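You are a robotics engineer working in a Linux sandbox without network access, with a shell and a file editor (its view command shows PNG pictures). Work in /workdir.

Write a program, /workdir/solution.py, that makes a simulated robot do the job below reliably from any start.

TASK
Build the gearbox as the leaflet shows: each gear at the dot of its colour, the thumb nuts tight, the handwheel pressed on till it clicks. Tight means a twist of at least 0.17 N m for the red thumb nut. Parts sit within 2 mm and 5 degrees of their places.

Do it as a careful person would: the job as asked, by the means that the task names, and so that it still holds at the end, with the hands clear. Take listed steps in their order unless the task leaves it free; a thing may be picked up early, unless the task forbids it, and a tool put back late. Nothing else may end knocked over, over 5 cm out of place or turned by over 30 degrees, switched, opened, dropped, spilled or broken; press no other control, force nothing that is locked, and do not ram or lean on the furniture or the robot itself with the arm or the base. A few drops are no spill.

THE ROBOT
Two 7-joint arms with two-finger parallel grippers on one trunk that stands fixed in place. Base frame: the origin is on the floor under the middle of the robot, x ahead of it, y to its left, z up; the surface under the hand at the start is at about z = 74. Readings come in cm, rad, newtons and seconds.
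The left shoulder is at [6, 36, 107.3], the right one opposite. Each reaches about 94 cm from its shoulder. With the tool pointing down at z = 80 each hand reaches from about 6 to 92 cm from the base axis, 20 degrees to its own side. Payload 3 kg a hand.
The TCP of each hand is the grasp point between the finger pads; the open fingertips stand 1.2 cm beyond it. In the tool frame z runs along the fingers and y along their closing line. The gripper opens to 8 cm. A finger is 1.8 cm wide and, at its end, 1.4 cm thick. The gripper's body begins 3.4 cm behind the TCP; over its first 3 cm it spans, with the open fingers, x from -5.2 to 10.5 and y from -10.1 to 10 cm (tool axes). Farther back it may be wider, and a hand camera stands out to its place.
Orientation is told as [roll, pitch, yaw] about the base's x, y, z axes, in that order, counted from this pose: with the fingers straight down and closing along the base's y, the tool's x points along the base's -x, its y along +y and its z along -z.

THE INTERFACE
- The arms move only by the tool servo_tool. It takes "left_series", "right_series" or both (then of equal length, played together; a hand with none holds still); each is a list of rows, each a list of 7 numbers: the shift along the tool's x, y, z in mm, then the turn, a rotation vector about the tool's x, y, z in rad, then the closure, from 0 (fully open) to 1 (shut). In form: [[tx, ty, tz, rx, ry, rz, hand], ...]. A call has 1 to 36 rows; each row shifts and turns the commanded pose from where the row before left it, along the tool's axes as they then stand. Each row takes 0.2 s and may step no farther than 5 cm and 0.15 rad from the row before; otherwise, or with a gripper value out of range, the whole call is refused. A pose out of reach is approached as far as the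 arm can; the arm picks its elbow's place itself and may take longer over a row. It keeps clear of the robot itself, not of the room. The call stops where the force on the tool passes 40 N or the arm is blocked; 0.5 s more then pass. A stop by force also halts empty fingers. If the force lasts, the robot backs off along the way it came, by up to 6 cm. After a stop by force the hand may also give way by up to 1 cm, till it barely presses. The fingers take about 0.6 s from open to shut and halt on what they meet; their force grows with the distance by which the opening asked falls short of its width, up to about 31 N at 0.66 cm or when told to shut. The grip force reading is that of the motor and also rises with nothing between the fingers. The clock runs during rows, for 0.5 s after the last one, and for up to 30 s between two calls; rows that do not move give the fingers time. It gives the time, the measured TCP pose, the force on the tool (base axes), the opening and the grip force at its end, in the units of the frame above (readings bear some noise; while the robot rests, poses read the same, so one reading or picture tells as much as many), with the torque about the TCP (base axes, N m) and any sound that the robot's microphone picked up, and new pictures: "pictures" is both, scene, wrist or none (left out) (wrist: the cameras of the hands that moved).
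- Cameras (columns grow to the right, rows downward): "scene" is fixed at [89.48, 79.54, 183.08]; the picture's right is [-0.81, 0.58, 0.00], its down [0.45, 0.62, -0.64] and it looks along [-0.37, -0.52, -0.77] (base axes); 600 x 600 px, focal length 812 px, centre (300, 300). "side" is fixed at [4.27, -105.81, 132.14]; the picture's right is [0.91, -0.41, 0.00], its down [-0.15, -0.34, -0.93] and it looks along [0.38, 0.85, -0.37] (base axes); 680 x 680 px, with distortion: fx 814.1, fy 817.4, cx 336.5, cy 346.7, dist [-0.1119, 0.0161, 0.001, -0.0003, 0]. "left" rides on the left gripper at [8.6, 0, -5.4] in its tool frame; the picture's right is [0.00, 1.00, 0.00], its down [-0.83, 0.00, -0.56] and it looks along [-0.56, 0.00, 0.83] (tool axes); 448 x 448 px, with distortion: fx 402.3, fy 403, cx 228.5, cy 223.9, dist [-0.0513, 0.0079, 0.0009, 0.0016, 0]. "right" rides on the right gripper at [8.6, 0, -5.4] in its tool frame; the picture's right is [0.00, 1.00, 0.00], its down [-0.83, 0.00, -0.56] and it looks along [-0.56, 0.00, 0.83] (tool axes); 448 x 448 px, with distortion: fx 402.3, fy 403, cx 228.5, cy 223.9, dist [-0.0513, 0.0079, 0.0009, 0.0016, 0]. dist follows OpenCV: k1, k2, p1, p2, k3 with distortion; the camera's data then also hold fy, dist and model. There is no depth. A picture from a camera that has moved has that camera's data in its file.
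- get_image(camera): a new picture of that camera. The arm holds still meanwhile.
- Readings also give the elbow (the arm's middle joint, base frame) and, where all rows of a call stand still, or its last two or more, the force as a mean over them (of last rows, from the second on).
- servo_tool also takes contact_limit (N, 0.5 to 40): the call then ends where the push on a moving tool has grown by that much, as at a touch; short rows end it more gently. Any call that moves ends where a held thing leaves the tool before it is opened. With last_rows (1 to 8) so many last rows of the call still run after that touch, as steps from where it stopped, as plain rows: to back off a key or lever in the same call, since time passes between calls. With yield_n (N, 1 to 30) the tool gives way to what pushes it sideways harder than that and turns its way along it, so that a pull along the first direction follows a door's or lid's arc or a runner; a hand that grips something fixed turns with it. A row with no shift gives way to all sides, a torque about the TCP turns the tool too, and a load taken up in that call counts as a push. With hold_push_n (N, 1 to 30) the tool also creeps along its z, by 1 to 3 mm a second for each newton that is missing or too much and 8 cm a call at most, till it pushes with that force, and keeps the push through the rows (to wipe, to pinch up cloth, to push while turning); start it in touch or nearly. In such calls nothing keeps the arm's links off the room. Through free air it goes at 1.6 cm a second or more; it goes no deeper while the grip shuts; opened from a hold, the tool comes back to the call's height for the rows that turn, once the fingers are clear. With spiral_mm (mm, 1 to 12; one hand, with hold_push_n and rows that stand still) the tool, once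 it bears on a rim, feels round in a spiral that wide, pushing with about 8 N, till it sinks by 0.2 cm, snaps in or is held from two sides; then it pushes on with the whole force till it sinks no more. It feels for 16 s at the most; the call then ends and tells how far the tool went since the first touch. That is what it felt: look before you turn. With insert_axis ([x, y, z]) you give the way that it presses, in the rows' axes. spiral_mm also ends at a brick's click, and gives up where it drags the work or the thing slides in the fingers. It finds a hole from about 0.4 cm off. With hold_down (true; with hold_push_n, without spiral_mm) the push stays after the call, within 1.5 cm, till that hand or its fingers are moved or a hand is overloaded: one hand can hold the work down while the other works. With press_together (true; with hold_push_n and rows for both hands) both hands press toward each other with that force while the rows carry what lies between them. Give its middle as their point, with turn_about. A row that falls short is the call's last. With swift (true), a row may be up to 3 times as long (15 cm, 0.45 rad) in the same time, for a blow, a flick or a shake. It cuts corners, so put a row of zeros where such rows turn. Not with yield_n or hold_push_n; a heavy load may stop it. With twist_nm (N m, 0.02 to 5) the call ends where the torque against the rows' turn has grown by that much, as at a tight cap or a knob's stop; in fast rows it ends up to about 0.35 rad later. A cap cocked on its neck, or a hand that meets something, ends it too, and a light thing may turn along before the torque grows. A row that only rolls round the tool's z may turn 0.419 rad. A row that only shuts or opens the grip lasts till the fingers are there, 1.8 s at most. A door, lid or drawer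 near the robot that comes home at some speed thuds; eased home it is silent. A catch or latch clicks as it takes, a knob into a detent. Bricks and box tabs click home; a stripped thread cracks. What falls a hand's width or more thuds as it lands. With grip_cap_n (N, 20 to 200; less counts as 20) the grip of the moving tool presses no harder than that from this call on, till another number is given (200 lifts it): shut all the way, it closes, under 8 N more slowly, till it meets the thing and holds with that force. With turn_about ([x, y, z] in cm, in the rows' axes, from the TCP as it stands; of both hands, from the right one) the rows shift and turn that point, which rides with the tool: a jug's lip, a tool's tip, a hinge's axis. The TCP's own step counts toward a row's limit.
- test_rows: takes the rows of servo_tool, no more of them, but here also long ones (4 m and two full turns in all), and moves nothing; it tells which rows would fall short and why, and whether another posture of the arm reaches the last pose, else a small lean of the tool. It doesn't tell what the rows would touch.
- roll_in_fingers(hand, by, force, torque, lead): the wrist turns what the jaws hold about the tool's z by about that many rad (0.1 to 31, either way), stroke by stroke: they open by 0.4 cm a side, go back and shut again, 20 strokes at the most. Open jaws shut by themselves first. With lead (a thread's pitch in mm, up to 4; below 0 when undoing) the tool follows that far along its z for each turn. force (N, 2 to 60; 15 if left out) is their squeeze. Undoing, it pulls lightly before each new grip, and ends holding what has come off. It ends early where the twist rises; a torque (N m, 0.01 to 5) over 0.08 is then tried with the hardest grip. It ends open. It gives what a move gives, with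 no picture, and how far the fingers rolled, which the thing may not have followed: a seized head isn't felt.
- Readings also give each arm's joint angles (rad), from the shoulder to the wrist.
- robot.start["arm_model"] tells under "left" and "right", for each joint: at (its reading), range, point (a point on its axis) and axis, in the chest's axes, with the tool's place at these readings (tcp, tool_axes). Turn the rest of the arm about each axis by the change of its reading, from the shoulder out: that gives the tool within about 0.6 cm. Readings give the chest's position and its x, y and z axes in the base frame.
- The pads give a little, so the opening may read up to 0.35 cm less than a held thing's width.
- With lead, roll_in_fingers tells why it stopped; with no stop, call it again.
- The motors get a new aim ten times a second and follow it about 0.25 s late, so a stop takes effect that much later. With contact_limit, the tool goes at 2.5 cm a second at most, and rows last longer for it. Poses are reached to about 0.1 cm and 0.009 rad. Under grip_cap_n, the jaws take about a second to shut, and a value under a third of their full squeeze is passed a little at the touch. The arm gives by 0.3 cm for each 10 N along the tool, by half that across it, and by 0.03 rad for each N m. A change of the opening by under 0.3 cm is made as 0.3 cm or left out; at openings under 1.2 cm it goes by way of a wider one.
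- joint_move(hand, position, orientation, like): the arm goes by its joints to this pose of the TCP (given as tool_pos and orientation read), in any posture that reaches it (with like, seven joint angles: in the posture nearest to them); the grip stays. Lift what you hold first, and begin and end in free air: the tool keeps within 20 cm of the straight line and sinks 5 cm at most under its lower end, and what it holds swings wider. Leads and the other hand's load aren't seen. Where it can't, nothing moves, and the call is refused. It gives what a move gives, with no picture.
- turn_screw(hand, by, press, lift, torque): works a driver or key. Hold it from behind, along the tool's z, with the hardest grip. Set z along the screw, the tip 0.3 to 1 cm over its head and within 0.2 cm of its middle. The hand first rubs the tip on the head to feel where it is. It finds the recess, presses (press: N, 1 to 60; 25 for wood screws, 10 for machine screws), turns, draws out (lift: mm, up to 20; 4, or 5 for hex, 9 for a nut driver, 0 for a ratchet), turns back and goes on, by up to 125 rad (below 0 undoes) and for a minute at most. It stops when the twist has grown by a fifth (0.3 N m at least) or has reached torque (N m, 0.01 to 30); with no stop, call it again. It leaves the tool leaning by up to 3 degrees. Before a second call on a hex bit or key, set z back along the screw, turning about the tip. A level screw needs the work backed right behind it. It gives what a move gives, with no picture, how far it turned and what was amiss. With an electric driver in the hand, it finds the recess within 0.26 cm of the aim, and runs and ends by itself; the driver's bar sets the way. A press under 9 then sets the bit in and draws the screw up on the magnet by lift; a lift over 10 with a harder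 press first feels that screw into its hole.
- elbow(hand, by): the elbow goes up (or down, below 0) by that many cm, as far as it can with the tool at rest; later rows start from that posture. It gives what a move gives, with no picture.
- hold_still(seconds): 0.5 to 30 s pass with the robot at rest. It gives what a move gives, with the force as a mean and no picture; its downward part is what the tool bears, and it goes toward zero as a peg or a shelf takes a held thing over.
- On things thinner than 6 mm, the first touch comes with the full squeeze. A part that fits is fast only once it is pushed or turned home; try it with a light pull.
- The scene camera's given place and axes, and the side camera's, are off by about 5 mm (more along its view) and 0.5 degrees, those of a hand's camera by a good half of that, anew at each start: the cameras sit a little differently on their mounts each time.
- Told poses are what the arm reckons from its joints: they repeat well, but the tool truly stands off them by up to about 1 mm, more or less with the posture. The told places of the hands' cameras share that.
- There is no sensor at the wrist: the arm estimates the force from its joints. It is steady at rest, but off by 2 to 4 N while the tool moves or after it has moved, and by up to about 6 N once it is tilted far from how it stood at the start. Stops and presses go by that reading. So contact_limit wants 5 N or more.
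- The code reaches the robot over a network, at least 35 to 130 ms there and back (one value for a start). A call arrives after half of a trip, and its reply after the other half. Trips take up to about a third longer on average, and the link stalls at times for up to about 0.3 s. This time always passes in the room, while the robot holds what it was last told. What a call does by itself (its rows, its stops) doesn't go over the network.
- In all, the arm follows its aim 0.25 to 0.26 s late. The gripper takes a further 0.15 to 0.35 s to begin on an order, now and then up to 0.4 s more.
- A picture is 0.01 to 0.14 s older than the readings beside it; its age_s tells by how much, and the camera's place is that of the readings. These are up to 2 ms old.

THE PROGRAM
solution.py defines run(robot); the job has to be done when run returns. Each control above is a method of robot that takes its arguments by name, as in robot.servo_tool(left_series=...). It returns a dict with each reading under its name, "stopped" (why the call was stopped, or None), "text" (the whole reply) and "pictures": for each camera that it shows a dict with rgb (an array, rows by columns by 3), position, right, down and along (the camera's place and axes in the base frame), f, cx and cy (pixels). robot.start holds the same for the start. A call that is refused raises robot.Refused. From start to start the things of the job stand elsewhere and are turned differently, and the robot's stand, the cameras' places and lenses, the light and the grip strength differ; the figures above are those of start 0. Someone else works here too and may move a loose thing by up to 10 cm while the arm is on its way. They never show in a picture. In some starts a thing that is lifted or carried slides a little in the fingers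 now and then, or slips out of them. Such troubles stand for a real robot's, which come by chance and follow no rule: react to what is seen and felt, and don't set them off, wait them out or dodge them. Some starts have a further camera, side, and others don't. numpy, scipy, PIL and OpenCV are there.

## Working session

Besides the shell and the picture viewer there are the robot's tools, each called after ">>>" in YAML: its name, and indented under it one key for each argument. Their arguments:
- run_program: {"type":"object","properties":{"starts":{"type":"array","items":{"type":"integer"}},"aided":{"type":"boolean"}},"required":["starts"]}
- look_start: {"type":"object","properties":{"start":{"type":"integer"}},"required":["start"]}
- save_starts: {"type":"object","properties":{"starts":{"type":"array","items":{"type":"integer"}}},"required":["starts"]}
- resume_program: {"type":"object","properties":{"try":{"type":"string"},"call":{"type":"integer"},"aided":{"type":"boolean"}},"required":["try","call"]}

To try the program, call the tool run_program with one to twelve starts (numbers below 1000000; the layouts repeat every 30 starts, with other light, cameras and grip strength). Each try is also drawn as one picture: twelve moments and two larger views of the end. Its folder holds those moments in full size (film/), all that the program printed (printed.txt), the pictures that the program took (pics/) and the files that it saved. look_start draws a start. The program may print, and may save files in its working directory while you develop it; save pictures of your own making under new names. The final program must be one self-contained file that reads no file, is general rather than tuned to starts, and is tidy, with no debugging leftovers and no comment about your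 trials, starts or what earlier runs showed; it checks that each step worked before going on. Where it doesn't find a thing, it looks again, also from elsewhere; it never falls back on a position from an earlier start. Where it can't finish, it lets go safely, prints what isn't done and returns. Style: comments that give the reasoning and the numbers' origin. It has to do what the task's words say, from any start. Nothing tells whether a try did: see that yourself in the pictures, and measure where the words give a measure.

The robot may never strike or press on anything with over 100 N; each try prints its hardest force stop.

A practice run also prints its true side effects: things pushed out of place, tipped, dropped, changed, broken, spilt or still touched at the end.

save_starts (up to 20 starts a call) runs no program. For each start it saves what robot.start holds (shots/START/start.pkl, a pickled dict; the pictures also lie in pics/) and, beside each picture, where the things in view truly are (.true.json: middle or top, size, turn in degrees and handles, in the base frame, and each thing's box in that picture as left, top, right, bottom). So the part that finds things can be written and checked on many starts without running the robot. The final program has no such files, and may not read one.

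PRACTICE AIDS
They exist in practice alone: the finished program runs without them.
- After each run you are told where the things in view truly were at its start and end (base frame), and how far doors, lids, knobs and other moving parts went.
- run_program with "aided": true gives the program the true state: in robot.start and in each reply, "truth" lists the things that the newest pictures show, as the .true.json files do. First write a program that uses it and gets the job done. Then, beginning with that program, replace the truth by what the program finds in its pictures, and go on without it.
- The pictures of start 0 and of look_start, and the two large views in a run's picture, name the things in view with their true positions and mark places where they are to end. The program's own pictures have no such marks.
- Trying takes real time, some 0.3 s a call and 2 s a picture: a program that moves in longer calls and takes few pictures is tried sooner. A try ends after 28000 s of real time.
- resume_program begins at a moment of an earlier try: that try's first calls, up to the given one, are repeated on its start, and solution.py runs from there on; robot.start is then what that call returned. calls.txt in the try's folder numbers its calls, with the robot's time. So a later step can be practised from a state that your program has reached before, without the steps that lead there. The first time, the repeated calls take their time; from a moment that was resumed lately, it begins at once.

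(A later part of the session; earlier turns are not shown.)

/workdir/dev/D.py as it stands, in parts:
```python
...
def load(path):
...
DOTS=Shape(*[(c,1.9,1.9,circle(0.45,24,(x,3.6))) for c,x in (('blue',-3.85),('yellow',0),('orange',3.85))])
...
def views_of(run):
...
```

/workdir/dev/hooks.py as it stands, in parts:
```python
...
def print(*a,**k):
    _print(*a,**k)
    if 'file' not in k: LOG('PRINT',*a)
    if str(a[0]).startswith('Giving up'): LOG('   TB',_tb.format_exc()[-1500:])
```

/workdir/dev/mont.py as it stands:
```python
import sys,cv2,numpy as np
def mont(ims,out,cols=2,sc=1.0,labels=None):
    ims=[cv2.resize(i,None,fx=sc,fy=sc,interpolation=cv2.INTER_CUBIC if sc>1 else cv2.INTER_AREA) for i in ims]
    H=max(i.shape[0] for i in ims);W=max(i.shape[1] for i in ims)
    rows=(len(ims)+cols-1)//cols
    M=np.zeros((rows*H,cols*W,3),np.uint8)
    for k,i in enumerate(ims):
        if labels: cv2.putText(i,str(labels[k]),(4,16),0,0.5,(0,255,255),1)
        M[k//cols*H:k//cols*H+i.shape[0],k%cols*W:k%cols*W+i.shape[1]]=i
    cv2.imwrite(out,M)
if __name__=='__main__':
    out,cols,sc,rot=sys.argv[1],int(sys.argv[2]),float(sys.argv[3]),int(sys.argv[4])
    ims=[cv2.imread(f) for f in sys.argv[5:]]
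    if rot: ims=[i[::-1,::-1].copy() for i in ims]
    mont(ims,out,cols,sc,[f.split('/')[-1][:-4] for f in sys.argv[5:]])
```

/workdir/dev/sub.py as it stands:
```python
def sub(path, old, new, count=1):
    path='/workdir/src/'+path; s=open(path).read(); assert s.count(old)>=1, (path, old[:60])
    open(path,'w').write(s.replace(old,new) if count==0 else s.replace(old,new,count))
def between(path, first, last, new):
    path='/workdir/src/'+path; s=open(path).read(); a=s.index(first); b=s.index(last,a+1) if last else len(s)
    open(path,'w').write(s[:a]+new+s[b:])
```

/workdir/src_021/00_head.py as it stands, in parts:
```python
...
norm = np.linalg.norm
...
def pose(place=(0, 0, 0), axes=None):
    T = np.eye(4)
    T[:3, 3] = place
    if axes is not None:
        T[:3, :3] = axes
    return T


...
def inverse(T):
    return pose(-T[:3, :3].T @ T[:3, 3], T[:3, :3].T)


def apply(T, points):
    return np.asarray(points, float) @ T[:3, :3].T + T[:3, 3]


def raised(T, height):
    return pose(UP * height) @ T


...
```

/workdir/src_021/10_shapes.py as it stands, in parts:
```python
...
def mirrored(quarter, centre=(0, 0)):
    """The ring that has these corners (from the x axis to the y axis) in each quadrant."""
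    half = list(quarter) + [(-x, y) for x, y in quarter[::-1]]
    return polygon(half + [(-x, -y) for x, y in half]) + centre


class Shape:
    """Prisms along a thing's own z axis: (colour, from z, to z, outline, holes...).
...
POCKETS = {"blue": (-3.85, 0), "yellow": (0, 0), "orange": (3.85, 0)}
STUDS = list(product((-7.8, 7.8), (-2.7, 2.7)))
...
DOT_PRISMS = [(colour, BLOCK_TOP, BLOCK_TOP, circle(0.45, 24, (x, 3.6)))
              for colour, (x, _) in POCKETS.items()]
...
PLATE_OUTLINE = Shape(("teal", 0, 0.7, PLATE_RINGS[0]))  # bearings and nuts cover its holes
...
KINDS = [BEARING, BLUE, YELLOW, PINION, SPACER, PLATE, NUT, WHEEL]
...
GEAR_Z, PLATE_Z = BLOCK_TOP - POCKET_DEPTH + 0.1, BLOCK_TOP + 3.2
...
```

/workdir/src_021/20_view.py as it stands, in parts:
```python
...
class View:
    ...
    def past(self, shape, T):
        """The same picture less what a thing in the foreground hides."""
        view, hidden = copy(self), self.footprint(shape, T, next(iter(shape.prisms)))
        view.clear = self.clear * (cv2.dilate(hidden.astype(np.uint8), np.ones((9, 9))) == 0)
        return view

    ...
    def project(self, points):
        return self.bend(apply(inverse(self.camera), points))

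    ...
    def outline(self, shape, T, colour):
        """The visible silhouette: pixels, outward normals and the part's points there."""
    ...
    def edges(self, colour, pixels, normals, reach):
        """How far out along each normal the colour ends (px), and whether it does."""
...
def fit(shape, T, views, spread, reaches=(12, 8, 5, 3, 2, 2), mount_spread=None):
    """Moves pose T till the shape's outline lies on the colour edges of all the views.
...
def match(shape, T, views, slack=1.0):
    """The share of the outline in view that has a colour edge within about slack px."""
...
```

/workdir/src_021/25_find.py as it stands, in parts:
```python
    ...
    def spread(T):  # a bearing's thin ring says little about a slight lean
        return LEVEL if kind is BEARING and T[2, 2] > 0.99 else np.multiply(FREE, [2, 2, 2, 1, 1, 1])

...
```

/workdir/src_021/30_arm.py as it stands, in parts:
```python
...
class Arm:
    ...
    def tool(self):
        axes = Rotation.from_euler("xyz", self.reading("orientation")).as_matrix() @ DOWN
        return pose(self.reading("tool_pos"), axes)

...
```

```bash
cd /workdir; cat src/20_view.py; cat dev/D.py; cat dev/t_stud.py
```

```text
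# ---------------------------------------------------------------- pictures

# Colours are told apart in the plane (log R/G, log B/G), which shade hardly changes.
# Each camera's cast is taken out by moving the bench's wood to WOOD; greys then lie at 0.
WOOD = np.array([0.15, -0.28])
PAINTS = {  # hue from, hue to (degrees in that plane), least strength
    "red": (-20, 25, 0.45), "seal": (-22, 35, 0.33), "blue": (100, 155, 0.33),
    "teal": (160, 196, 0.33), "green": (198, 245, 0.33), "yellow": (255, 288, 0.80),
    "orange": (296, 338, 0.80)}
FINE = 3  # silhouettes are drawn this many times finer than the pixels


def chroma_of(rgb):
    soft = np.log(cv2.GaussianBlur(rgb.astype(np.float32), (0, 0), 0.7) + 8)
    return soft[..., [0, 2]] - soft[..., 1:2]


def sample(image, pixels):
    """Bilinear values at a two-dimensional array of pixel positions."""
    return cv2.remap(image, pixels.astype(np.float32), None, cv2.INTER_LINEAR)


class Eye:
    """A hand camera: its pose in the tool's frame and the colour it sees the bench in."""

    def __init__(self, picture, tool):
        axes = np.array([picture[name] for name in ("right", "down", "along")]).T
        self.mount = inverse(tool) @ pose(picture["position"], turn(turn_of(axes)))
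        self.wood = WOOD

    def balance(self, views):
        """Takes the commonest woody colour in views of the bench for its wood."""
        seen = np.concatenate([chroma_of(view.rgb)[::4, ::4].reshape(-1, 2) for view in views])
        self.wood = np.median(seen[norm(seen - WOOD, axis=1) < 0.2], 0)


class View:
    """One picture, with the tool's pose and the jaws' opening at that moment."""

    def __init__(self, eye, picture, tool, opening):
        self.eye, self.tool, self.opening = eye, tool, opening
        self.base = None  # the base's pose, once known
        self.rgb = np.asarray(picture["rgb"])
        self.focal = np.array([picture["f"], picture.get("fy", picture["f"])])
        self.centre = np.array([picture["cx"], picture["cy"]])
        self.lens = np.array(picture.get("dist", np.zeros(5)), float)
        self.size = np.array(self.rgb.shape[1::-1])
        self.masks, self.labelled = {}, {}

    @property
    def camera(self):
        return self.tool @ self.eye.mount

    def seen_from(self, frame):
        """The same picture with another frame for the world."""
        view = copy(self)
        view.tool = inverse(frame) @ self.tool
        view.base = None if self.base is None else inverse(frame) @ self.base
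        return view

    def past(self, shape, T):
        """The same picture less what a thing in the foreground hides."""
        view, hidden = copy(self), self.footprint(shape, T, next(iter(shape.prisms)))
        view.clear = self.clear * (cv2.dilate(hidden.astype(np.uint8), np.ones((9, 9))) == 0)
        return view

    def bend(self, local):
        """Pixels of points given in the camera's own frame."""
        flat = local[..., :2] / np.maximum(local[..., 2:], 0.5)
        x, y = np.moveaxis(np.clip(flat, -8, 8), -1, 0)
        k1, k2, p1, p2, k3 = self.lens
        r = np.minimum(x * x + y * y, 1.0)  # the lens model only holds within the picture
        gain = 1 + r * (k1 + r * (k2 + r * k3))
        return np.stack([x * gain + 2 * p1 * x * y + p2 * (r + 2 * x * x),
                         y * gain + 2 * p2 * x * y + p1 * (r + 2 * y * y)],
                        -1) * self.focal + self.centre

    def project(self, points):
        return self.bend(apply(inverse(self.camera), points))

    def ray(self, pixel):
        flat = (np.asarray(pixel, float) - self.centre) / self.focal
        straight = cv2.undistortPoints(flat.reshape(1, 1, 2), np.eye(3), self.lens)
        return self.camera[:3, :3] @ unit(np.r_[straight.ravel(), 1])

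    def hit(self, pixel, height):
        """Where a pixel's ray meets a level plane."""
        origin, ray = self.camera[:3, 3], self.ray(pixel)
        return origin + ray * (height - origin[2]) / min(ray[2], -0.02)

    @cached_property
    def clear(self):
        """1 where the picture shows the room: off the border and the fingers."""
        free = np.zeros(self.rgb.shape[:2], np.uint8)
        free[3:-3, 3:-3] = 1
        for low, high in finger_boxes(self.opening):
            corners = np.array(list(product(*zip(low - 0.08, high + 0.08))))
            pixels = self.project(apply(self.tool, corners)).astype(np.int32)
            cv2.fillConvexPoly(free, cv2.convexHull(pixels), 0)
        return free

    def sees(self, pixels):
        return sample(self.clear, np.reshape(pixels, (-1, 1, 2))).ravel() > 0

    def mask(self, colour):
        """How surely each pixel has that colour, from 0 to 1."""
        if colour == "white" and colour not in self.masks:
            self.masks[colour] = self.mask("grey") * self.brighter_than_base()
        if colour not in self.masks:
            a, b = np.moveaxis(chroma_of(self.rgb) - self.eye.wood + WOOD, -1, 0)
            toward_wood = (a * WOOD[0] + b * WOOD[1]) / (WOOD @ WOOD)  # grey 0, bench 1
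            if colour in PAINTS:
                first, last, least = PAINTS[colour]
                hue = (np.degrees(np.arctan2(b, a)) - first) % 360
                sure = (hue < last - first) * (0.5 + (np.hypot(a, b) - least) / 0.2)
            else:
                plain = np.hypot(a - toward_wood * WOOD[0], b - toward_wood * WOOD[1]) < 0.16
                low, high = {"grey": (-1.0, 0.55), "bench": (0.55, 1.3), "rack": (1.3, 2.6)}[colour]
                sure = plain * (0.5 + np.minimum(toward_wood - low, high - toward_wood) / 0.3)
            self.masks[colour] = np.clip(sure, 0, 1).astype(np.float32)
        return self.masks[colour]

    def brighter_than_base(self):
        """1 off the base; on it, how surely a pixel is lighter than the base's dark grey."""
        sure = np.ones(self.rgb.shape[:2], np.float32)
        region = None if self.base is None else self.footprint(BASE, self.base, "grey")
        if region is not None and np.sum(region & (self.mask("grey") > 0.5)) > 200:
            light = cv2.GaussianBlur(self.rgb.mean(2), (0, 0), 0.7)
            dark = np.median(light[region & (self.mask("grey") > 0.5)])
            region = cv2.dilate(region.astype(np.uint8), np.ones((7, 7))) > 0
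            sure[region] = np.clip((light[region] / dark - 1.15) / 0.4, 0, 1)
        return sure

    def patches(self, colour):
        """The connected patches of a colour: label picture, areas and centres (0 is none)."""
        if colour not in self.labelled:
            solid = (self.mask(colour) > 0.5) * self.clear
            _, labels, stats, centres = cv2.connectedComponentsWithStats(solid)
            self.labelled[colour] = labels.astype(np.uint16), stats[:, 4], centres
        return self.labelled[colour]

    def silhouette(self, shape, T, colour):
        """Draws a shape at pose T. Gives the fine canvas and its corner pixel, or None."""
        to_camera = inverse(self.camera) @ T
        drawn = [[self.bend(apply(to_camera, ring)) for ring in prism]
                 for prism in shape.prisms[colour]]
        every = np.concatenate([ring.reshape(-1, 2) for prism in drawn for ring in prism])
        corner = np.maximum(np.floor(every.min(0)) - 2, 0)
        extent = np.minimum(every.max(0) + 3, self.size) - corner
        if extent.min() < 3:
            return None
        canvas = np.zeros((extent[::-1] * FINE).astype(int), np.uint8)
        for prism in drawn:
            rings = [np.round((ring - corner) * FINE * 16).astype(np.int32) for ring in prism]
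            for end in range(len(rings[0])):
                cv2.fillPoly(canvas, [ring[end] for ring in rings], 1, shift=4)
            for ring in rings if len(rings[0]) == 2 else ():
                beside = np.roll(ring, 1, axis=1)
                for wall in np.stack([ring[0], ring[1], beside[1], beside[0]], 1):
                    cv2.fillConvexPoly(canvas, wall, 1, shift=4)
        insert = shape.facing_insert(inverse(to_camera)[:3, 3])
        if len(insert):
            ring = (self.bend(apply(to_camera, insert)) - corner) * FINE * 16
            cv2.fillPoly(canvas, [np.round(ring).astype(np.int32)], 0, shift=4)
        return canvas, corner

    def footprint(self, shape, T, colour):
        """The pixels off the fingers that a shape covers."""
        drawn, drawing = np.zeros(self.clear.shape, bool), self.silhouette(shape, T, colour)
        if drawing:
            coarse, (u, v) = drawing[0][::FINE, ::FINE], drawing[1].astype(int)
            drawn[v:v + coarse.shape[0], u:u + coarse.shape[1]] = coarse
        return drawn & (self.clear > 0)

    def outline(self, shape, T, colour):
        """The visible silhouette: pixels, outward normals and the part's points there."""
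        drawing = self.silhouette(shape, T, colour)
        pixels, normals = [np.zeros((0, 2))], [np.zeros((0, 2))]
        if drawing:
            contours = cv2.findContours(drawing[0], cv2.RETR_LIST, cv2.CHAIN_APPROX_NONE)[0]
            step = max(2 * FINE, sum(map(len, contours)) // 300)
            for line in (c[:, 0] for c in contours if len(c) > 6 * FINE):
                along = (np.roll(line, -4, 0) - np.roll(line, 4, 0))[::step]
                pixels.append(line[::step] / FINE + drawing[1])
                normals.append(unit(np.c_[-along[:, 1], along[:, 0]].astype(float)))
        pixels, normals = np.concatenate(pixels), np.concatenate(normals)
        if len(pixels):
            shown = self.sees(pixels + 2 * normals) & self.sees(pixels - 2 * normals)
            pixels, normals = pixels[shown], normals[shown]
        own = np.r_[shape.walls[colour], shape.facing_insert((inverse(T) @ self.camera)[:3, 3])]
        return pixels, normals, own[cKDTree(self.project(apply(T, own))).query(pixels)[1]]

    def edges(self, colour, pixels, normals, reach):
        """How far out along each normal the colour ends (px), and whether it does."""
        steps = np.arange(-reach - 2, reach + 2) + 0.5
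        profile = sample(self.mask(colour), pixels[:, None] + steps[:, None] * normals[:, None])
        pairs = (profile[:, 1:] + profile[:, :-1]) / 2
        drop, offsets = pairs[:, :-2] - pairs[:, 2:], np.arange(-reach, reach + 1.0)
        best = np.argmax(drop - 0.3 * np.abs(offsets) / reach, 1)
        found, offset = drop[np.arange(len(best)), best] > 0.45, offsets[best]
        # To a fraction of a pixel: where the two sides' colours are mixed half and half.
        # Mere darkening of the outer colour counts little, as shadows lie along edges.
        steps = offset[:, None] + np.linspace(-2.25, 2.25, 10)
        strip = sample(self.rgb, pixels[:, None] + steps[..., None] * normals[:, None]) * 1.0
        inner, outer = strip[:, :2].mean(1), strip[:, -2:].mean(1)
        change = inner - outer
        gauge = change - 0.85 * unit(outer) * np.sum(change * unit(outer), 1, keepdims=True)
        share = np.einsum("nsc,nc->ns", strip - outer[:, None], gauge)
        share /= np.maximum(np.sum(change * gauge, 1, keepdims=True), 1.0)
        return offset - 2.5 + 0.5 * np.clip(share, 0, 1).sum(1), found


# ---------------------------------------------------------------- fitting shapes to pictures

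def nudged(T, step, pivot):
    """T shifted by step[:3] and turned by step[3:] about one of its points (base axes)."""
    centre = apply(T, pivot)
    return pose(centre + step[:3], turn(step[3:])) @ pose(-centre) @ T


def fit(shape, T, views, spread, reaches=(12, 8, 5, 3, 2, 2), mount_spread=None):
    """Moves pose T till the shape's outline lies on the colour edges of all the views.

    spread tells how far T may be off in each of its six ways. Edges are sought ever
    nearer (reaches, px), so that hidden stretches drop out. The shape may be 1.5 % off
    in size and blur may swell it by 0.4 px; else either would be taken for nearness.
    With mount_spread the camera's place on the hand is fitted as well.
    """
    if not views:
        return T
    eye = views[0].eye
    first_mount = eye.mount
    scale = np.r_[spread, np.zeros(6) if mount_spread is None else mount_spread]
    x = np.zeros(12)  # the change so far, in units of scale

    def state(x):
        step = x * scale
        return nudged(T, step[:6], shape.middle), first_mount @ pose(step[6:9], turn(step[9:]))

    for reach in reaches:
        now = state(x)
        trials = [state(x + 1e-3 * way) for way in np.eye(12)[scale > 0]]
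        trials.append((now[0] @ pose(-15e-6 * shape.middle, np.eye(3) * (1 + 15e-6)), now[1]))
        slopes, misses = [], []
        for view, colour in product(views, shape.prisms):
            pixels, normals, own = view.outline(shape, now[0], colour)
            if len(pixels) < 4:
                continue
            offset, found = view.edges(colour, pixels, normals, reach)
            spots = np.array([view.bend(apply(inverse(view.tool @ mount) @ part, own))
                              for part, mount in [now] + trials])
            slopes.append(np.sum((spots[1:] - spots[0]) * normals, -1).T[found] / 1e-3)
            misses.append(offset[found])
        if not slopes:
            break
        slopes, misses = np.concatenate(slopes), np.concatenate(misses)
        slopes = np.c_[slopes, np.full(len(slopes), 0.4)]
        step = np.zeros(slopes.shape[1])
        for _ in range(4):  # Tukey's weights; neighbouring points share their errors
            off = (misses - slopes @ step) / (reach + 1.0)
            weight = np.clip(1 - off ** 2, 0, 1) ** 2 / (0.5 * reach) ** 2
            step = np.linalg.solve(slopes.T @ (slopes * weight[:, None]) + np.eye(len(step)),
                                   slopes.T @ (misses * weight) - np.r_[x[scale > 0], 0, 0])
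        x[scale > 0] += step[:-2]
        eye.mount = state(x)[1]
    return state(x)[0]


def match(shape, T, views, slack=1.0):
    """The share of the outline in view that has a colour edge within about slack px."""
    marks = [np.zeros(0)]
    for view, colour in product(views, shape.prisms):
        pixels, normals, _ = view.outline(shape, T, colour)
        if len(pixels) >= 4:
            offset, found = view.edges(colour, pixels, normals, int(2 * slack + 1))
            marks.append(found * np.exp(-0.5 * (offset / slack) ** 2))
    marks = np.concatenate(marks)
    return marks.sum() / max(len(marks), 12)


def overlap(shape, T, views):
    """Common area of the silhouette and the coloured patches it lies on, over their union."""
    common = either = 0
    for view, colour in product(views, shape.prisms):
        drawn = view.footprint(shape, T, colour)
        labels, areas = view.patches(colour)[:2]
        under = np.bincount(labels[drawn], minlength=len(areas))[1:]
        common += under.sum()
        # A patch that runs on into something else costs half the silhouette at most.
        either += drawn.sum() + min((areas[1:] - under)[under > 0].sum(), drawn.sum() / 2)
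    return common / max(either, 1)
# dataset helpers: exec this
import sys,pickle,glob,time,json; sys.path.insert(0,'dev')
for _f in sorted(glob.glob('src/*.py')): exec(compile(open(_f).read(),_f,'exec'))
from mont import mont
np.set_printoptions(precision=3,suppress=True,linewidth=170); LOG=print
NOM=pose([8.6,0,-5.4],np.array([[0,1,0],[-0.8274,0,-0.5616],[-0.5616,0,0.8274]]).T)
def load(path):
    L=pickle.load(open(path+'/log.pkl','rb')); eyes={}; V=[]; T=None
    for v in L:
        if v['tag']=='truth': T=v['T']; continue
        tool=pose(v['p'],v['R'])
        if v['hand'] not in eyes: eyes[v['hand']]=Eye(v['pic'],tool); eyes[v['hand']].mount=NOM.copy()
        w=View(eyes[v['hand']],v['pic'],tool,v['w']); w.tag=v['tag']; w.hand=v['hand']; V.append(w)
    for h,e in eyes.items():
        c=np.concatenate([chroma_of(w.rgb)[:330:4,::4].reshape(-1,2) for w in V if w.hand==h])
        c=c[norm(c-WOOD,axis=1)<0.2]; e.wood=np.median(c,0)
    return V,eyes,T
def overlay(view,items,crop=None,sc=3,pad=14):
    P=[view.outline(s,T,c)[0] for s,T in items for c in s.prisms]; P=np.concatenate(P)
    if crop is None and len(P): crop=np.r_[np.maximum(P.min(0)-pad,0),np.minimum(P.max(0)+pad,448)].astype(int)
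    if crop is None: crop=(0,0,448,448)
    x0,y0,x1,y1=crop; im=view.rgb[y0:y1,x0:x1,::-1]
    if sc>10: sc=sc/max(im.shape[:2])
    im=cv2.resize(im,None,fx=sc,fy=sc,interpolation=cv2.INTER_CUBIC)
    for p in P: cv2.circle(im,tuple(np.round(((p-[x0,y0]+0.5)*sc-0.5)*16).astype(int)),12,(255,0,255),-1,cv2.LINE_AA,4)
    return im
def plane(view,T,ra,rb,s=80,grid=0.5,gain=1.2):
    A,B=np.meshgrid(np.arange(ra[0],ra[1],1/s),np.arange(rb[1],rb[0],-1/s))
    uv=view.project(apply(T,np.stack([A,B,0*A],-1))).astype(np.float32)
    im=cv2.remap(view.rgb[:,:,::-1],uv[...,0],uv[...,1],cv2.INTER_CUBIC); im=np.clip(im*gain,0,255).astype(np.uint8)
    if grid:
        for x in np.arange(np.ceil(ra[0]/grid)*grid,ra[1],grid):
            for y in np.arange(np.ceil(rb[0]/grid)*grid,rb[1],grid):
                u,v=int(round((x-ra[0])*s)),int(round((rb[1]-y)*s)); whole=abs(x-round(x))+abs(y-round(y))<1e-6
                cv2.drawMarker(im,(u,v),(255,255,0) if whole else (0,0,0),cv2.MARKER_CROSS,7 if whole else 3)
                if whole and abs(x-np.ceil(ra[0]))<1e-6: cv2.putText(im,'%g'%y,(2,v-3),0,0.4,(255,255,255))
                if whole and abs(y-np.ceil(rb[0]))<1e-6: cv2.putText(im,'%g'%x,(u+2,im.shape[0]-4),0,0.4,(255,255,255))
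    return im
def side(view,c,ra,rb,**k):
    d=unit((np.array(c)-view.camera[:3,3])*[1,1,0]); a=np.cross(d,UP); return plane(view,pose(c,np.c_[a,UP,np.cross(a,UP)]),ra,rb,**k)
def resid(shape,T,views,reach=2):
    out=[]
    for v,c in product(views,shape.prisms):
        p,n,_=v.outline(shape,T,c)
        if len(p)>=4:
            o,f=v.edges(c,p,n,reach); out.append(o[f])
    o=np.concatenate(out); return np.round([np.median(o),1.48*np.median(abs(o-np.median(o)))],2)
DOTS=Shape(*[(c,1.9,1.9,circle(0.45,24,(x,3.6))) for c,x in (('blue',-3.85),('yellow',0),('orange',3.85))])
def calib(V,eyes,T0):
    out={}
    for h in eyes:
        W=[v for v in V if v.hand==h and v.tag=='cal']
        if W: out[h]=fit(DOTS,T0,W,[1,1,1,0,0,0.1],reaches=(16,12,8,5,3,2,2),mount_spread=[.3,.3,.3,.01,.01,.01])
    return out
def tune(make,par,jobs,spread,step=0.04,rounds=3,slack=0.7):
    """jobs: list of [T,views]"""
    def score(par,refit=False):
        s=make(**par); tot=0
        for j in jobs:
            T=fit(s,j[0],j[1],spread,reaches=(3,2,2) if refit else (2,))
            if refit: j[0]=T
            tot+=match(s,T,j[1],slack)
        return tot/len(jobs)
    for r in range(rounds):
        best=score(par,True)
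        for k in par:
            for sg in (1,-1):
                moved=False
                while True:
                    p=dict(par); p[k]=round(p[k]+sg*step,3); s=score(p)
                    if s>best+1e-4: best,par,moved=s,p,True
                    else: break
                if moved: break
        step/=2; print(round(best,3),par)
    return par
def load0(path):
    V,e,_=load(path); M=pickle.load(open('v/mount0.pkl','rb'))
    for h in e: e[h].mount=M[h]
    return V
def load7(s):
    V,e,T=load(f'runs/007_start{s}'); b=[t for t in T if t['name']=='gearbox base'][0]
    best=None
    for flip in (0,180):
        T0=upright(b['centre'][:2]+[74],rad(b['yaw']+flip)); m=match(DOTS,T0,[v for v in V if v.tag=='cal'][:3],5)
        if best is None or m>best[0]: best=m,T0
    return V,e,T,calib(V,e,best[1])
def truth(T,name): return [t for t in T if t['name']==name]
def views_of(run):
    out=[]; f=open(f'runs/{run}/views.pkl','rb')
    while True:
        try: d=pickle.load(f)
        except EOFError: break
        e=Eye.__new__(Eye); e.mount,e.wood=d['mount'],d['wood']
        v=View(e,dict(rgb=d['rgb'],f=d['focal'][0],fy=d['focal'][1],cx=d['centre'][0],cy=d['centre'][1],dist=d['lens']),d['tool'],d['opening'])
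        v.n,v.tag,v.hand,v.load,v.grasp=d['n'],d['tag'],d['hand'],d['load'],d['grasp']; v.base=d.get('base'); out.append(v)
    return out
def state_of(run,name):
    st=pickle.load(open(f'runs/{run}/state_{name}.pkl','rb')); L=[]
    for d in st['things']:
        k=KINDS[d['kind']] if d['kind'] is not None else None
        t=Thing(k.shape if k else ([BASE,LEAFLET]+RACKS)[d['shape']],d['pose'],k); vars(t).update({a:v for a,v in d.items() if a not in('kind','shape')}); L.append(t)
    return L
class _FakeLink:
    pass
def bench_of(run,name):
    st=pickle.load(open(f'runs/{run}/state_{name}.pkl','rb')); b=Fitter.__new__(Fitter); b.things=state_of(run,name); b.link=_FakeLink(); b.link.readings={}
    b.base,b.leaflet=b.things[:2]; b.plan=Plan.__new__(Plan); vars(b.plan).update(pickle.load(open(f'runs/{run}/state_survey.pkl','rb'))['plan']); b.arms=[]; b.working=None
    for nm,d in zip(('left','right'),st['arms']):
        a=Arm.__new__(Arm); a.link,a.name,a.side=b.link,nm,1 if nm=='left' else -1; vars(a).update(d['model']); a.eye=Eye.__new__(Eye); a.eye.mount,a.eye.wood=d['mount'],d['wood']
        a.barred=[]; a.level=d['level']; a.closure,a.grasp,a.load=0,None,None; b.arms.append(a); b.link.readings[nm+'_grip_width']=3.3
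    return b
exec(open('dev/D.py').read())
ims=[]
for run,n in (('021_start1',615),('020_start6',545),('020_start10',531)):
    V=views_of(run); v=[w for w in V if w.n==n][0]; nxt=[w for w in V if w.n>n][0]
    im=cv2.resize(v.rgb[:,:,::-1],None,fx=2,fy=2,interpolation=cv2.INTER_CUBIC)
    B=nxt.base
    for p in v.outline(PLATE_OUTLINE,raised(B,PLATE_Z),'teal')[0]: cv2.circle(im,tuple(np.round(p*2+0.5).astype(int)),1,(255,0,255),-1)
    for s in STUDS:
        for z in (PLATE_Z+0.7,6.35):
            for p in v.project(apply(B,at_height(circle(0.3,16,s),z))): cv2.circle(im,tuple(np.round(p*2+0.5).astype(int)),1,(0,255,255),-1)
    ims.append(im[:700,:]); 
cv2.imwrite('v/a.png',cv2.resize(np.hstack(ims),None,fx=0.66,fy=0.66,interpolation=cv2.INTER_AREA))
```

```bash
cd /workdir; cat dev/hooks.py; cat dev/x_all.py; cat dev/lg; ls runs | tail -30; df -h /workdir | tail -1
```

```text
# ---- development hooks
import pickle as _pk, time as _tm, os as _os, traceback as _tb, sys as _sys
np.set_printoptions(precision=3,suppress=True,linewidth=200)
LIMIT=200; _N=[0]; _B=[None]; _LOG=open('log.txt','w',buffering=1); _VIEWS=open('views.pkl','wb')
def LOG(*a): print(f'[{_N[0]}]',*a,file=_LOG)
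_call=Link.call
_T0=_tm.time()
def _logged(self,control,**a):
    if _tm.time()-_T0>LIMIT*60: LOG('PRINT real-time limit'); raise SystemExit
    try: r=_call(self,control,**a)
    except Exception as e: LOG('  REFUSED',control,e); raise
    _N[0]+=1; h=a.get('hand') or ('left' if 'left_series' in a else 'right')
    extra=' | '.join(l for l in r['text'].split('\n') if not l.startswith(('left_','right_','chest','time_s')) and 'joints allow' not in l and 'stops so far' not in l and l.strip())
    opt={k:v for k,v in a.items() if 'series' not in k and k not in('hand','position','orientation','like')}
    LOG('   ',control[:5],h[0],len(a.get(h+'_series',[])),opt or '','t',r['time_s'],'p',r[h+'_tool_pos'],r[h+'_orientation'],'F',r[h+'_wrist_force'],'T',r[h+'_ft_torque'],'w',r[h+'_grip_width'],r[h+'_grasp_force'],extra[:400])
    return r
Link.call=_logged
_look=Arm.look
def _looked(self):
    v=_look(self); _N[0]+=1; v.n=_N[0]; f=_sys._getframe(2); tag=f.f_code.co_name+'<'+f.f_back.f_code.co_name
    LOG('    look',self.name,tag)
    _pk.dump(dict(n=_N[0],tag=tag,hand=self.name,rgb=v.rgb,focal=v.focal,centre=v.centre,lens=v.lens,tool=v.tool,opening=v.opening,mount=self.eye.mount,wood=self.eye.wood,load=self.load and self.load.kind.name,grasp=self.grasp,base=_B[0] and _B[0].base and _B[0].base.pose),_VIEWS); _VIEWS.flush()
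    return v
Arm.look=_looked
def _thing(t): return dict(kind=KINDS.index(t.kind) if t.kind else None,shape=None if t.kind else ([BASE,LEAFLET]+RACKS).index(t.shape),**{k:v for k,v in vars(t).items() if k not in('kind','shape')})
def SAVE(b,name):
    st=dict(n=_N[0],things=[_thing(t) for t in b.things],plan=vars(b.plan),working=b.working and b.working.name,
      arms=[dict(mount=a.eye.mount,wood=a.eye.wood,closure=a.closure,level=a.level,load=b.things.index(a.load) if a.load else None,grasp=a.grasp,model={k:getattr(a,k) for k in('first_joints','limits','pivots','axes','first_tool')}) for a in b.arms])
    if name!='survey': st['plan']=None
    _pk.dump(st,open(f'state_{name}.pkl','wb')); LOG('SAVED',name)
def RESTORE(cls,robot,path):
    st=_pk.load(open(path,'rb')); b=_B[0]=cls.__new__(cls); b.link=Link(robot); b.things=[]; _N[0]=st['n']
    for d in st['things']:
        k=KINDS[d['kind']] if d['kind'] is not None else None
        t=Thing(k.shape if k else ([BASE,LEAFLET]+RACKS)[d['shape']],d['pose'],k); vars(t).update({a:v for a,v in d.items() if a not in('kind','shape')}); b.things.append(t)
    b.base=b.things[0]; b.leaflet=b.things[1]; b.plan=Plan.__new__(Plan)
    vars(b.plan).update(st['plan'] or _pk.load(open(_os.path.dirname(path)+'/state_survey.pkl','rb'))['plan']); b.arms=[]
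    if st['plan'] or True: _os.path.exists('state_survey.pkl') or _os.symlink(_os.path.realpath(_os.path.dirname(path)+'/state_survey.pkl'),'state_survey.pkl')
    for name,d in zip(('left','right'),st['arms']):
        a=Arm.__new__(Arm); a.link,a.name,a.side=b.link,name,1 if name=='left' else -1; vars(a).update(d['model']); a.eye=Eye.__new__(Eye); a.eye.mount,a.eye.wood=d['mount'],d['wood']
        a.barred=[]; a.level=d.get('level',73.93); a.closure,a.grasp,a.load=d['closure'],d['grasp'],None if d['load'] is None else b.things[d['load']]; b.arms.append(a)
    b.upset=False; b.open_seats=SEATS[int(path.split('_')[-1][:-4])+1:] if path.split('_')[-1][:-4].isdigit() else list(SEATS)
    b.working=next((a for a in b.arms if a.name==st['working']),None)
    return b
def LIST(b):
    for t in b.things: LOG('THING',t.kind.name if t.kind else 'fixed',t.middle,'lean %.0f yaw %.0f'%(np.degrees(lean_of(t.pose)),np.degrees(heading(t.pose[:,0]))))

def _wrap(cls,name,after):
    f=getattr(cls,name)
    def g(self,*a,**k):
        _B[0]=self; pre=dict(base=self.base and self.base.pose,grasp=[x.grasp for x in self.arms],t=_tm.process_time()); r=f(self,*a,**k); after(self,pre,r,*a,**k); return r
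    setattr(cls,name,g)
def _deg(T): return np.degrees(turn_of(T[:3,:3])).round(1)
def _r(x): return np.round(x,2)
_wrap(Fitter,'survey',lambda b,p,r:(LIST(b),LOG('LEVELS',[a.level for a in b.arms],'leaflet',b.leaflet and _r((inverse(b.base.pose)@b.leaflet.pose)[:3,3])),SAVE(b,'survey')))
_wrap(Fitter,'take_stock',lambda b,p,r:LOG('STOCK',[(k.name,len(b.loose(k))) for k in KINDS],_r(b.base.pose[:3,3]-p['base'][:3,3])))
_wrap(Fitter,'fill',lambda b,p,r,s:(LOG('FILLED',SEATS.index(s),s.kind.name,'cpu %.0f'%(_tm.process_time()-p['t'])),SAVE(b,str(SEATS.index(s)))))
_wrap(Fitter,'inspect',lambda b,p,r,a,t:LOG('INSPECT',a.name,t.kind.name,_r(t.middle),'lean %.0f'%np.degrees(lean_of(t.pose))))
_wrap(Fitter,'pick',lambda b,p,r,a,t,g:LOG('PICKED',a.name,t.kind.name,'pitch %.0f'%np.degrees(tilt_of(g)),_r(apply(g,UP*t.kind.hold)),a.opening))
_wrap(Fitter,'set_down',lambda b,p,r,a:LOG('SETDOWN',a.name,_r(a.tool[:3,3]),'lean %.0f'%np.degrees(lean_of(a.tool@a.grasp))))
_wrap(Fitter,'regard',lambda b,p,r,a,v:LOG('REGARD',_r(apply(a.grasp,UP*a.load.kind.hold)),'by',_r(apply(a.grasp,UP*a.load.kind.hold)-apply(p['grasp'][b.arms.index(a)],UP*a.load.kind.hold)),_deg(a.grasp@inverse(p['grasp'][b.arms.index(a)])),'like %.2f'%likeness(a.load.kind,v.tool@a.grasp,[v])))
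_wrap(Fitter,'track_gearbox',lambda b,p,r,a,v:LOG('TRACK',_r(b.base.pose[:3,3]-p['base'][:3,3]),_deg(b.base.pose@inverse(p['base']))[2]))
_wrap(Fitter,'shaft_lean',lambda b,p,r,s,v:r.any() and LOG('LEAN',_r(r)))
_wrap(Fitter,'sink',lambda b,p,r,a,g,*n:LOG('SINK',a.load.kind.name,r,_r(a.tool[:3,3]-g[:3,3])))
_wrap(Fitter,'shove',lambda b,p,r,t:LOG('SHOVED',t.kind.name,_r(t.middle)))
_wrap(Fitter,'hemmed_in',lambda b,p,r,t:r and LOG('HEMMED',t.kind.name,_r(t.middle),'lean %.0f'%np.degrees(lean_of(t.pose))))
_print=print
def print(*a,**k):
    _print(*a,**k)
    if 'file' not in k: LOG('PRINT',*a)
    if str(a[0]).startswith('Giving up'): LOG('   TB',_tb.format_exc()[-1500:])

#!/bin/bash
# dev/lg run [pattern] : summary lines of a log
grep -vE "^\[[0-9]+\]  |SAVED|THING" /workdir/runs/$1/log.txt | grep -E "${2:-.}" | cut -c1-170
019_start22
019_start27
019_start6
019_start7
020_start10
020_start12
020_start15
020_start16
020_start18
020_start2
020_start20
020_start21
020_start27
020_start3
020_start6
020_start8
021_start0
021_start1
021_start11
021_start14
021_start17
021_start19
021_start2
021_start21
021_start22
021_start4
021_start7
021_start8
022_start19
023_start19
/dev/vda        252G   12G   71G  14% /
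```

```bash
cd /workdir; dev/lg 021_start1 'TRACK|SITS|PRINT|FILLED' | sed -n '/top plate/,$p' | head -60 | cut -c1-150
```

```text
[431] SITS top plate [-0.032 -0.003 -0.039] 0.1 0.93 0.87
[431] FILLED 10 top plate cpu 2
[464] TRACK [-0.03 -0.03  0.  ] -0.1
[474] TRACK [ 0.04 -0.08  0.  ] 0.0
[487] TRACK [-0.01  0.14  0.  ] 0.0
[487] SITS bearing [ 0.007  0.014 -0.074] 1.1 0.9 0.93
[487] FILLED 11 bearing cpu 4
[501] TRACK [ 0.05 -0.06  0.  ] 0.1
[513] TRACK [-0.01 -0.03  0.  ] -0.1
[525] TRACK [-0.03  0.12  0.  ] 0.0
[525] SITS bearing [ 0.032  0.045 -0.12 ] 1.2 0.91 0.95
[525] FILLED 12 bearing cpu 5
[540] TRACK [ 0.06 -0.02  0.03] 0.2
[552] TRACK [-0.04 -0.01  0.  ] 0.0
[562] TRACK [ 0.01 -0.02  0.  ] 0.1
[562] SITS bearing [-0.029 -0.039 -0.033] 1.8 0.7 0.67
[562] FILLED 13 bearing cpu 9
[577] TRACK [-0.07 -0.13 -0.03] 0.0
[599] TRACK [-0.04 -0.03  0.  ] -0.8
[599] SITS thumb nut [-0.072  0.032 -0.069] 0.6 0.94 0.91
[599] FILLED 14 thumb nut cpu 3
[615] TRACK [0.02 0.17 0.  ] 0.1
[624] PRINT Trying again: turning a nut: the grip shut on nothing.
[678] TRACK [-0.09 -0.06  0.  ] 0.2
[697] TRACK [ 0.02 -0.05  0.  ] 0.1
[697] SITS thumb nut [-0.003 -0.03  -0.03 ] 1.2 0.92 0.86
[697] FILLED 15 thumb nut cpu 15
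[711] TRACK [-0.01 -0.1   0.  ] 0.1
[730] TRACK [-0.15 -0.41  0.  ] -0.3
[730] SITS thumb nut [-0.047  0.093 -0.083] 0.7 0.95 0.91
[730] FILLED 16 thumb nut cpu 5
[777] TRACK [-0.02  0.09  0.  ] -0.1
[796] TRACK [0.08 0.2  0.  ] 0.1
[796] SITS thumb nut [ 0.    -0.164 -0.071] 0.3 0.93 0.9
[796] FILLED 17 thumb nut cpu 30
[831] TRACK [-0.05 -0.1   0.  ] -0.1
[836] TRACK [ 0.01 -0.05  0.  ] 0.0
[847] TRACK [0.01 0.03 0.  ] -0.2
[847] SITS handwheel [0.002 0.    0.011] 0.7 0.98 0.97
[847] FILLED 18 handwheel cpu 5
[848] PRINT The gearbox is built.
```

```bash
cd /workdir; cat > dev/t_plate.py <<'E'
exec(open('dev/D.py').read())
import collections
R=collections.defaultdict(list)
for run in sorted(glob.glob('runs/021_start*'))[:8]:
    run=run[5:]; st=pickle.load(open(f'runs/{run}/state_10.pkl','rb')); V=[v for v in views_of(run) if v.n>st['n'] and v.base is not None and ('check' in v.tag or 'sight' in v.tag or 'press' in v.tag)]
    for v in V:
        if v.load: 
            k=[k for k in KINDS if k.name==v.load][0]; v=v.past(k.shape,v.tool@v.grasp)
        T=fit(DOTS,v.base,[v],[0.3,0.3,0,0,0,0.02],(10,6,4,2,2)); n=sum(len(v.outline(DOTS,T,c)[0])>10 and match(Shape([p for p in DOT_PRISMS if p[0]==c][0]),T,[v],1)>0.5 for c in POCKETS)
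        if n<2: continue
        P=raised(T,PLATE_Z); px,nm,own=v.outline(PLATE_OUTLINE,P,'teal')
        if len(px)<4: continue
        o,f=v.edges('teal',px,nm,6)
        for name,sel,d in (('end',abs(own[:,0])>9.15,lambda o:np.c_[np.sign(o[:,0]),0*o[:,:2]]),('side',abs(own[:,1])>3.75,lambda o:np.c_[0*o[:,0],np.sign(o[:,1]),0*o[:,0]]),('waist',(abs(own[:,1])<1.95)&(abs(own[:,0])<6),lambda o:np.c_[0*o[:,0],np.sign(o[:,1]),0*o[:,0]]),('inner',(abs(abs(own[:,0])-6.4)<0.02)&(abs(own[:,1])>2.1),lambda o:np.c_[-np.sign(o[:,0]),0*o[:,:2]])):
            for lvl,s2 in (('low',own[:,2]<0.1),('top',own[:,2]>0.6)):
                s=sel&s2&f
                if s.sum()<6: continue
                g=np.sum((v.project(apply(P,own[s]+0.01*d(own[s])))-v.project(apply(P,own[s])))*nm[s],1)/0.01
                ok=g>3
                if ok.sum()>5: R[name,lvl].append(np.median(o[s][ok]/g[ok]))
for k in sorted(R): print(k,len(R[k]),np.percentile(R[k],[10,25,50,75,90]))
E
time python dev/t_plate.py
```

```text
('end', 'low') 69 [-0.032 -0.012  0.022  0.04   0.075]
('end', 'top') 124 [-0.103 -0.065 -0.044  0.014  0.061]
('inner', 'low') 129 [-0.095 -0.024  0.009  0.031  0.061]
('inner', 'top') 75 [-0.064 -0.021  0.009  0.025  0.043]
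('side', 'low') 105 [-0.072 -0.051 -0.032  0.003  0.025]
('side', 'top') 118 [-0.087 -0.042 -0.019  0.005  0.027]
('waist', 'low') 146 [-0.057 -0.037 -0.017  0.01   0.029]
('waist', 'top') 146 [-0.042 -0.007  0.014  0.039  0.058]
real	0m14.800s
user	0m13.672s
sys	0m1.054s
```

```bash
cd /workdir; cat > /tmp/e.py <<'E'
exec(open('dev/sub.py').read())
sub('20_view.py','''    nearer (reaches, px), so that hidden stretches drop out. The shape may be 1.5 % off
    in size and blur may swell it by 0.4 px; else either would be taken for nearness.
    With mount_spread the camera's place on the hand is fitted as well.
''','''    nearer (reaches, px), so that hidden stretches drop out. Blur may swell the shape by
    0.4 px, and at an unknown height it may be 1.5 % off in size; else either would be
    taken for nearness. With mount_spread the camera's place on the hand is fitted too.
''')
sub('20_view.py','''    x = np.zeros(12)  # the change so far, in units of scale
''','''    x = np.zeros(12)  # the change so far, in units of scale
    growth = 1e-3 * 0.015 * (spread[2] > 0)
''')
sub('20_view.py','''pose(-15e-6 * shape.middle, np.eye(3) * (1 + 15e-6)), now[1]))''','''pose(-growth * shape.middle, np.eye(3) * (1 + growth)), now[1]))''')
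E
python /tmp/e.py; grep -n "fit(" src/*.py | grep -v "def " | cut -c1-170; grep -n "LEVEL =" src/*.py
cat > dev/t_plate2.py <<'E'
exec(open('dev/D.py').read())
import collections
R=collections.defaultdict(list)
P2=Shape(("teal",0,0.7,mirrored([(9.19, 3.56), (8.97, 3.775), (6.62, 3.775), (6.4, 3.56), (6.4, 1.9)])))
for run in sorted(glob.glob('runs/021_start*')):
    run=run[5:]; st=pickle.load(open(f'runs/{run}/state_10.pkl','rb')); V=[v for v in views_of(run) if v.n>st['n'] and v.base is not None and ('sight' in v.tag) and v.load=='thumb nut']
    for v in V:
        k=[k for k in KINDS if k.name==v.load][0]; v=v.past(k.shape,v.tool@v.grasp)
        stud=min(STUDS,key=lambda s:norm(apply(v.base,[*s,0])[:2]-v.tool[:2,3]))
        out=[]
        for name,sh,z in (('old',PLATE_OUTLINE,1e-9),('new',PLATE_OUTLINE,0),('new2',P2,0)):
            T=fit(sh,raised(v.base,PLATE_Z),[v],[0.3,0.3,z,0,0,0.02],(14,8,5,3,2))
            d=apply(inverse(v.base),apply(T,[*stud,0]))[:2]-stud; d=d*np.sign(stud); R[name].append(d); out.append(d)
        #print(run,v.n,*out)
for k in R: print(k,len(R[k]),np.mean(R[k],0),np.std(R[k],0),np.abs(R[k]).max(0))
E
time python dev/t_plate2.py
```

```text
src/25_find.py:4:FREE = [0.6, 0.6, 0.6, 0.2, 0.2, 0.3]  # spreads for fit(): any way,
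src/25_find.py:36:                T = fit(DOTS, T, near, LEVEL, (8, 5, 3))
src/25_find.py:62:    poses = [fit(kind.shape, T @ upright([0, 0, 0], pitch * share), views, spread, (4, 3, 2, 2))
src/25_find.py:93:    poses = [fit(shape, T, views, spread(T), (reach, reach, reach // 2, 4)) for T in tried]
src/25_find.py:98:        best = fit(shape, straightened(best, shape.middle), views, LEVEL, (3, 2, 2))
src/25_find.py:166:    return fit(BASE, T, showing(views, T[:3, 3]), [1, 1, 0, 0, 0, 0.1], (12, 8, 5, 3))
src/25_find.py:180:        T = fit(shape, T, showing(views, T[:3, 3]), [1, 1, 0, 0, 0, 0.1], (8, 5, 3, 2))
src/25_find.py:197:    T = fit(LEAFLET, T, showing(views, T[:3, 3]), [1, 1, 0, 0, 0, 0.03], (12, 8, 5, 3))
src/40_bench.py:179:            return likeness(part.kind, fit(part.shape, part.pose, near, np.divide(LEVEL, 3),
src/40_bench.py:223:        T = fit(mark, was, views, [0.3, 0.3, 0, 0, 0, 0.02], (14, 8, 5, 3, 2))
src/40_bench.py:227:            T = fit(DOTS, T, views, [0.05, 0.05, 0, 0, 0, 0.002], (3, 2))
src/40_bench.py:248:        self.base.pose = fit(DOTS, self.base.pose, views, [1, 1, 0.1, 0, 0, 0.1],
src/50_hands.py:152:        thing.pose = fit(kind.shape, thing.pose, views, [0.1, 0.1, 0.02, 0, 0, 0.02], (4, 3, 2, 2))
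src/50_hands.py:191:            T = fit(kind.shape, pose(-held[2, :3] * slide), views, spread, (10, 6, 4, 2, 2))
src/60_job.py:166:        T = fit(tip, straight, [view], [0.2, 0.2, 0, 0, 0, 0], (10, 6, 4, 2, 2))
src/60_job.py:348:        T = polish(kind, fit(kind.shape, there, views, spread, (10, 6, 4)), views, spread)
src/25_find.py:5:LEVEL = [0.6, 0.6, 0.6, 0, 0, 0.3]  # and staying upright
old 49 [0.064 0.002] [0.084 0.065] [0.264 0.15 ]
new 49 [0.016 0.001] [0.058 0.065] [0.186 0.152]
new2 49 [0.02  0.004] [0.058 0.066] [0.188 0.141]
real	0m4.495s
user	0m3.808s
sys	0m0.976s
```

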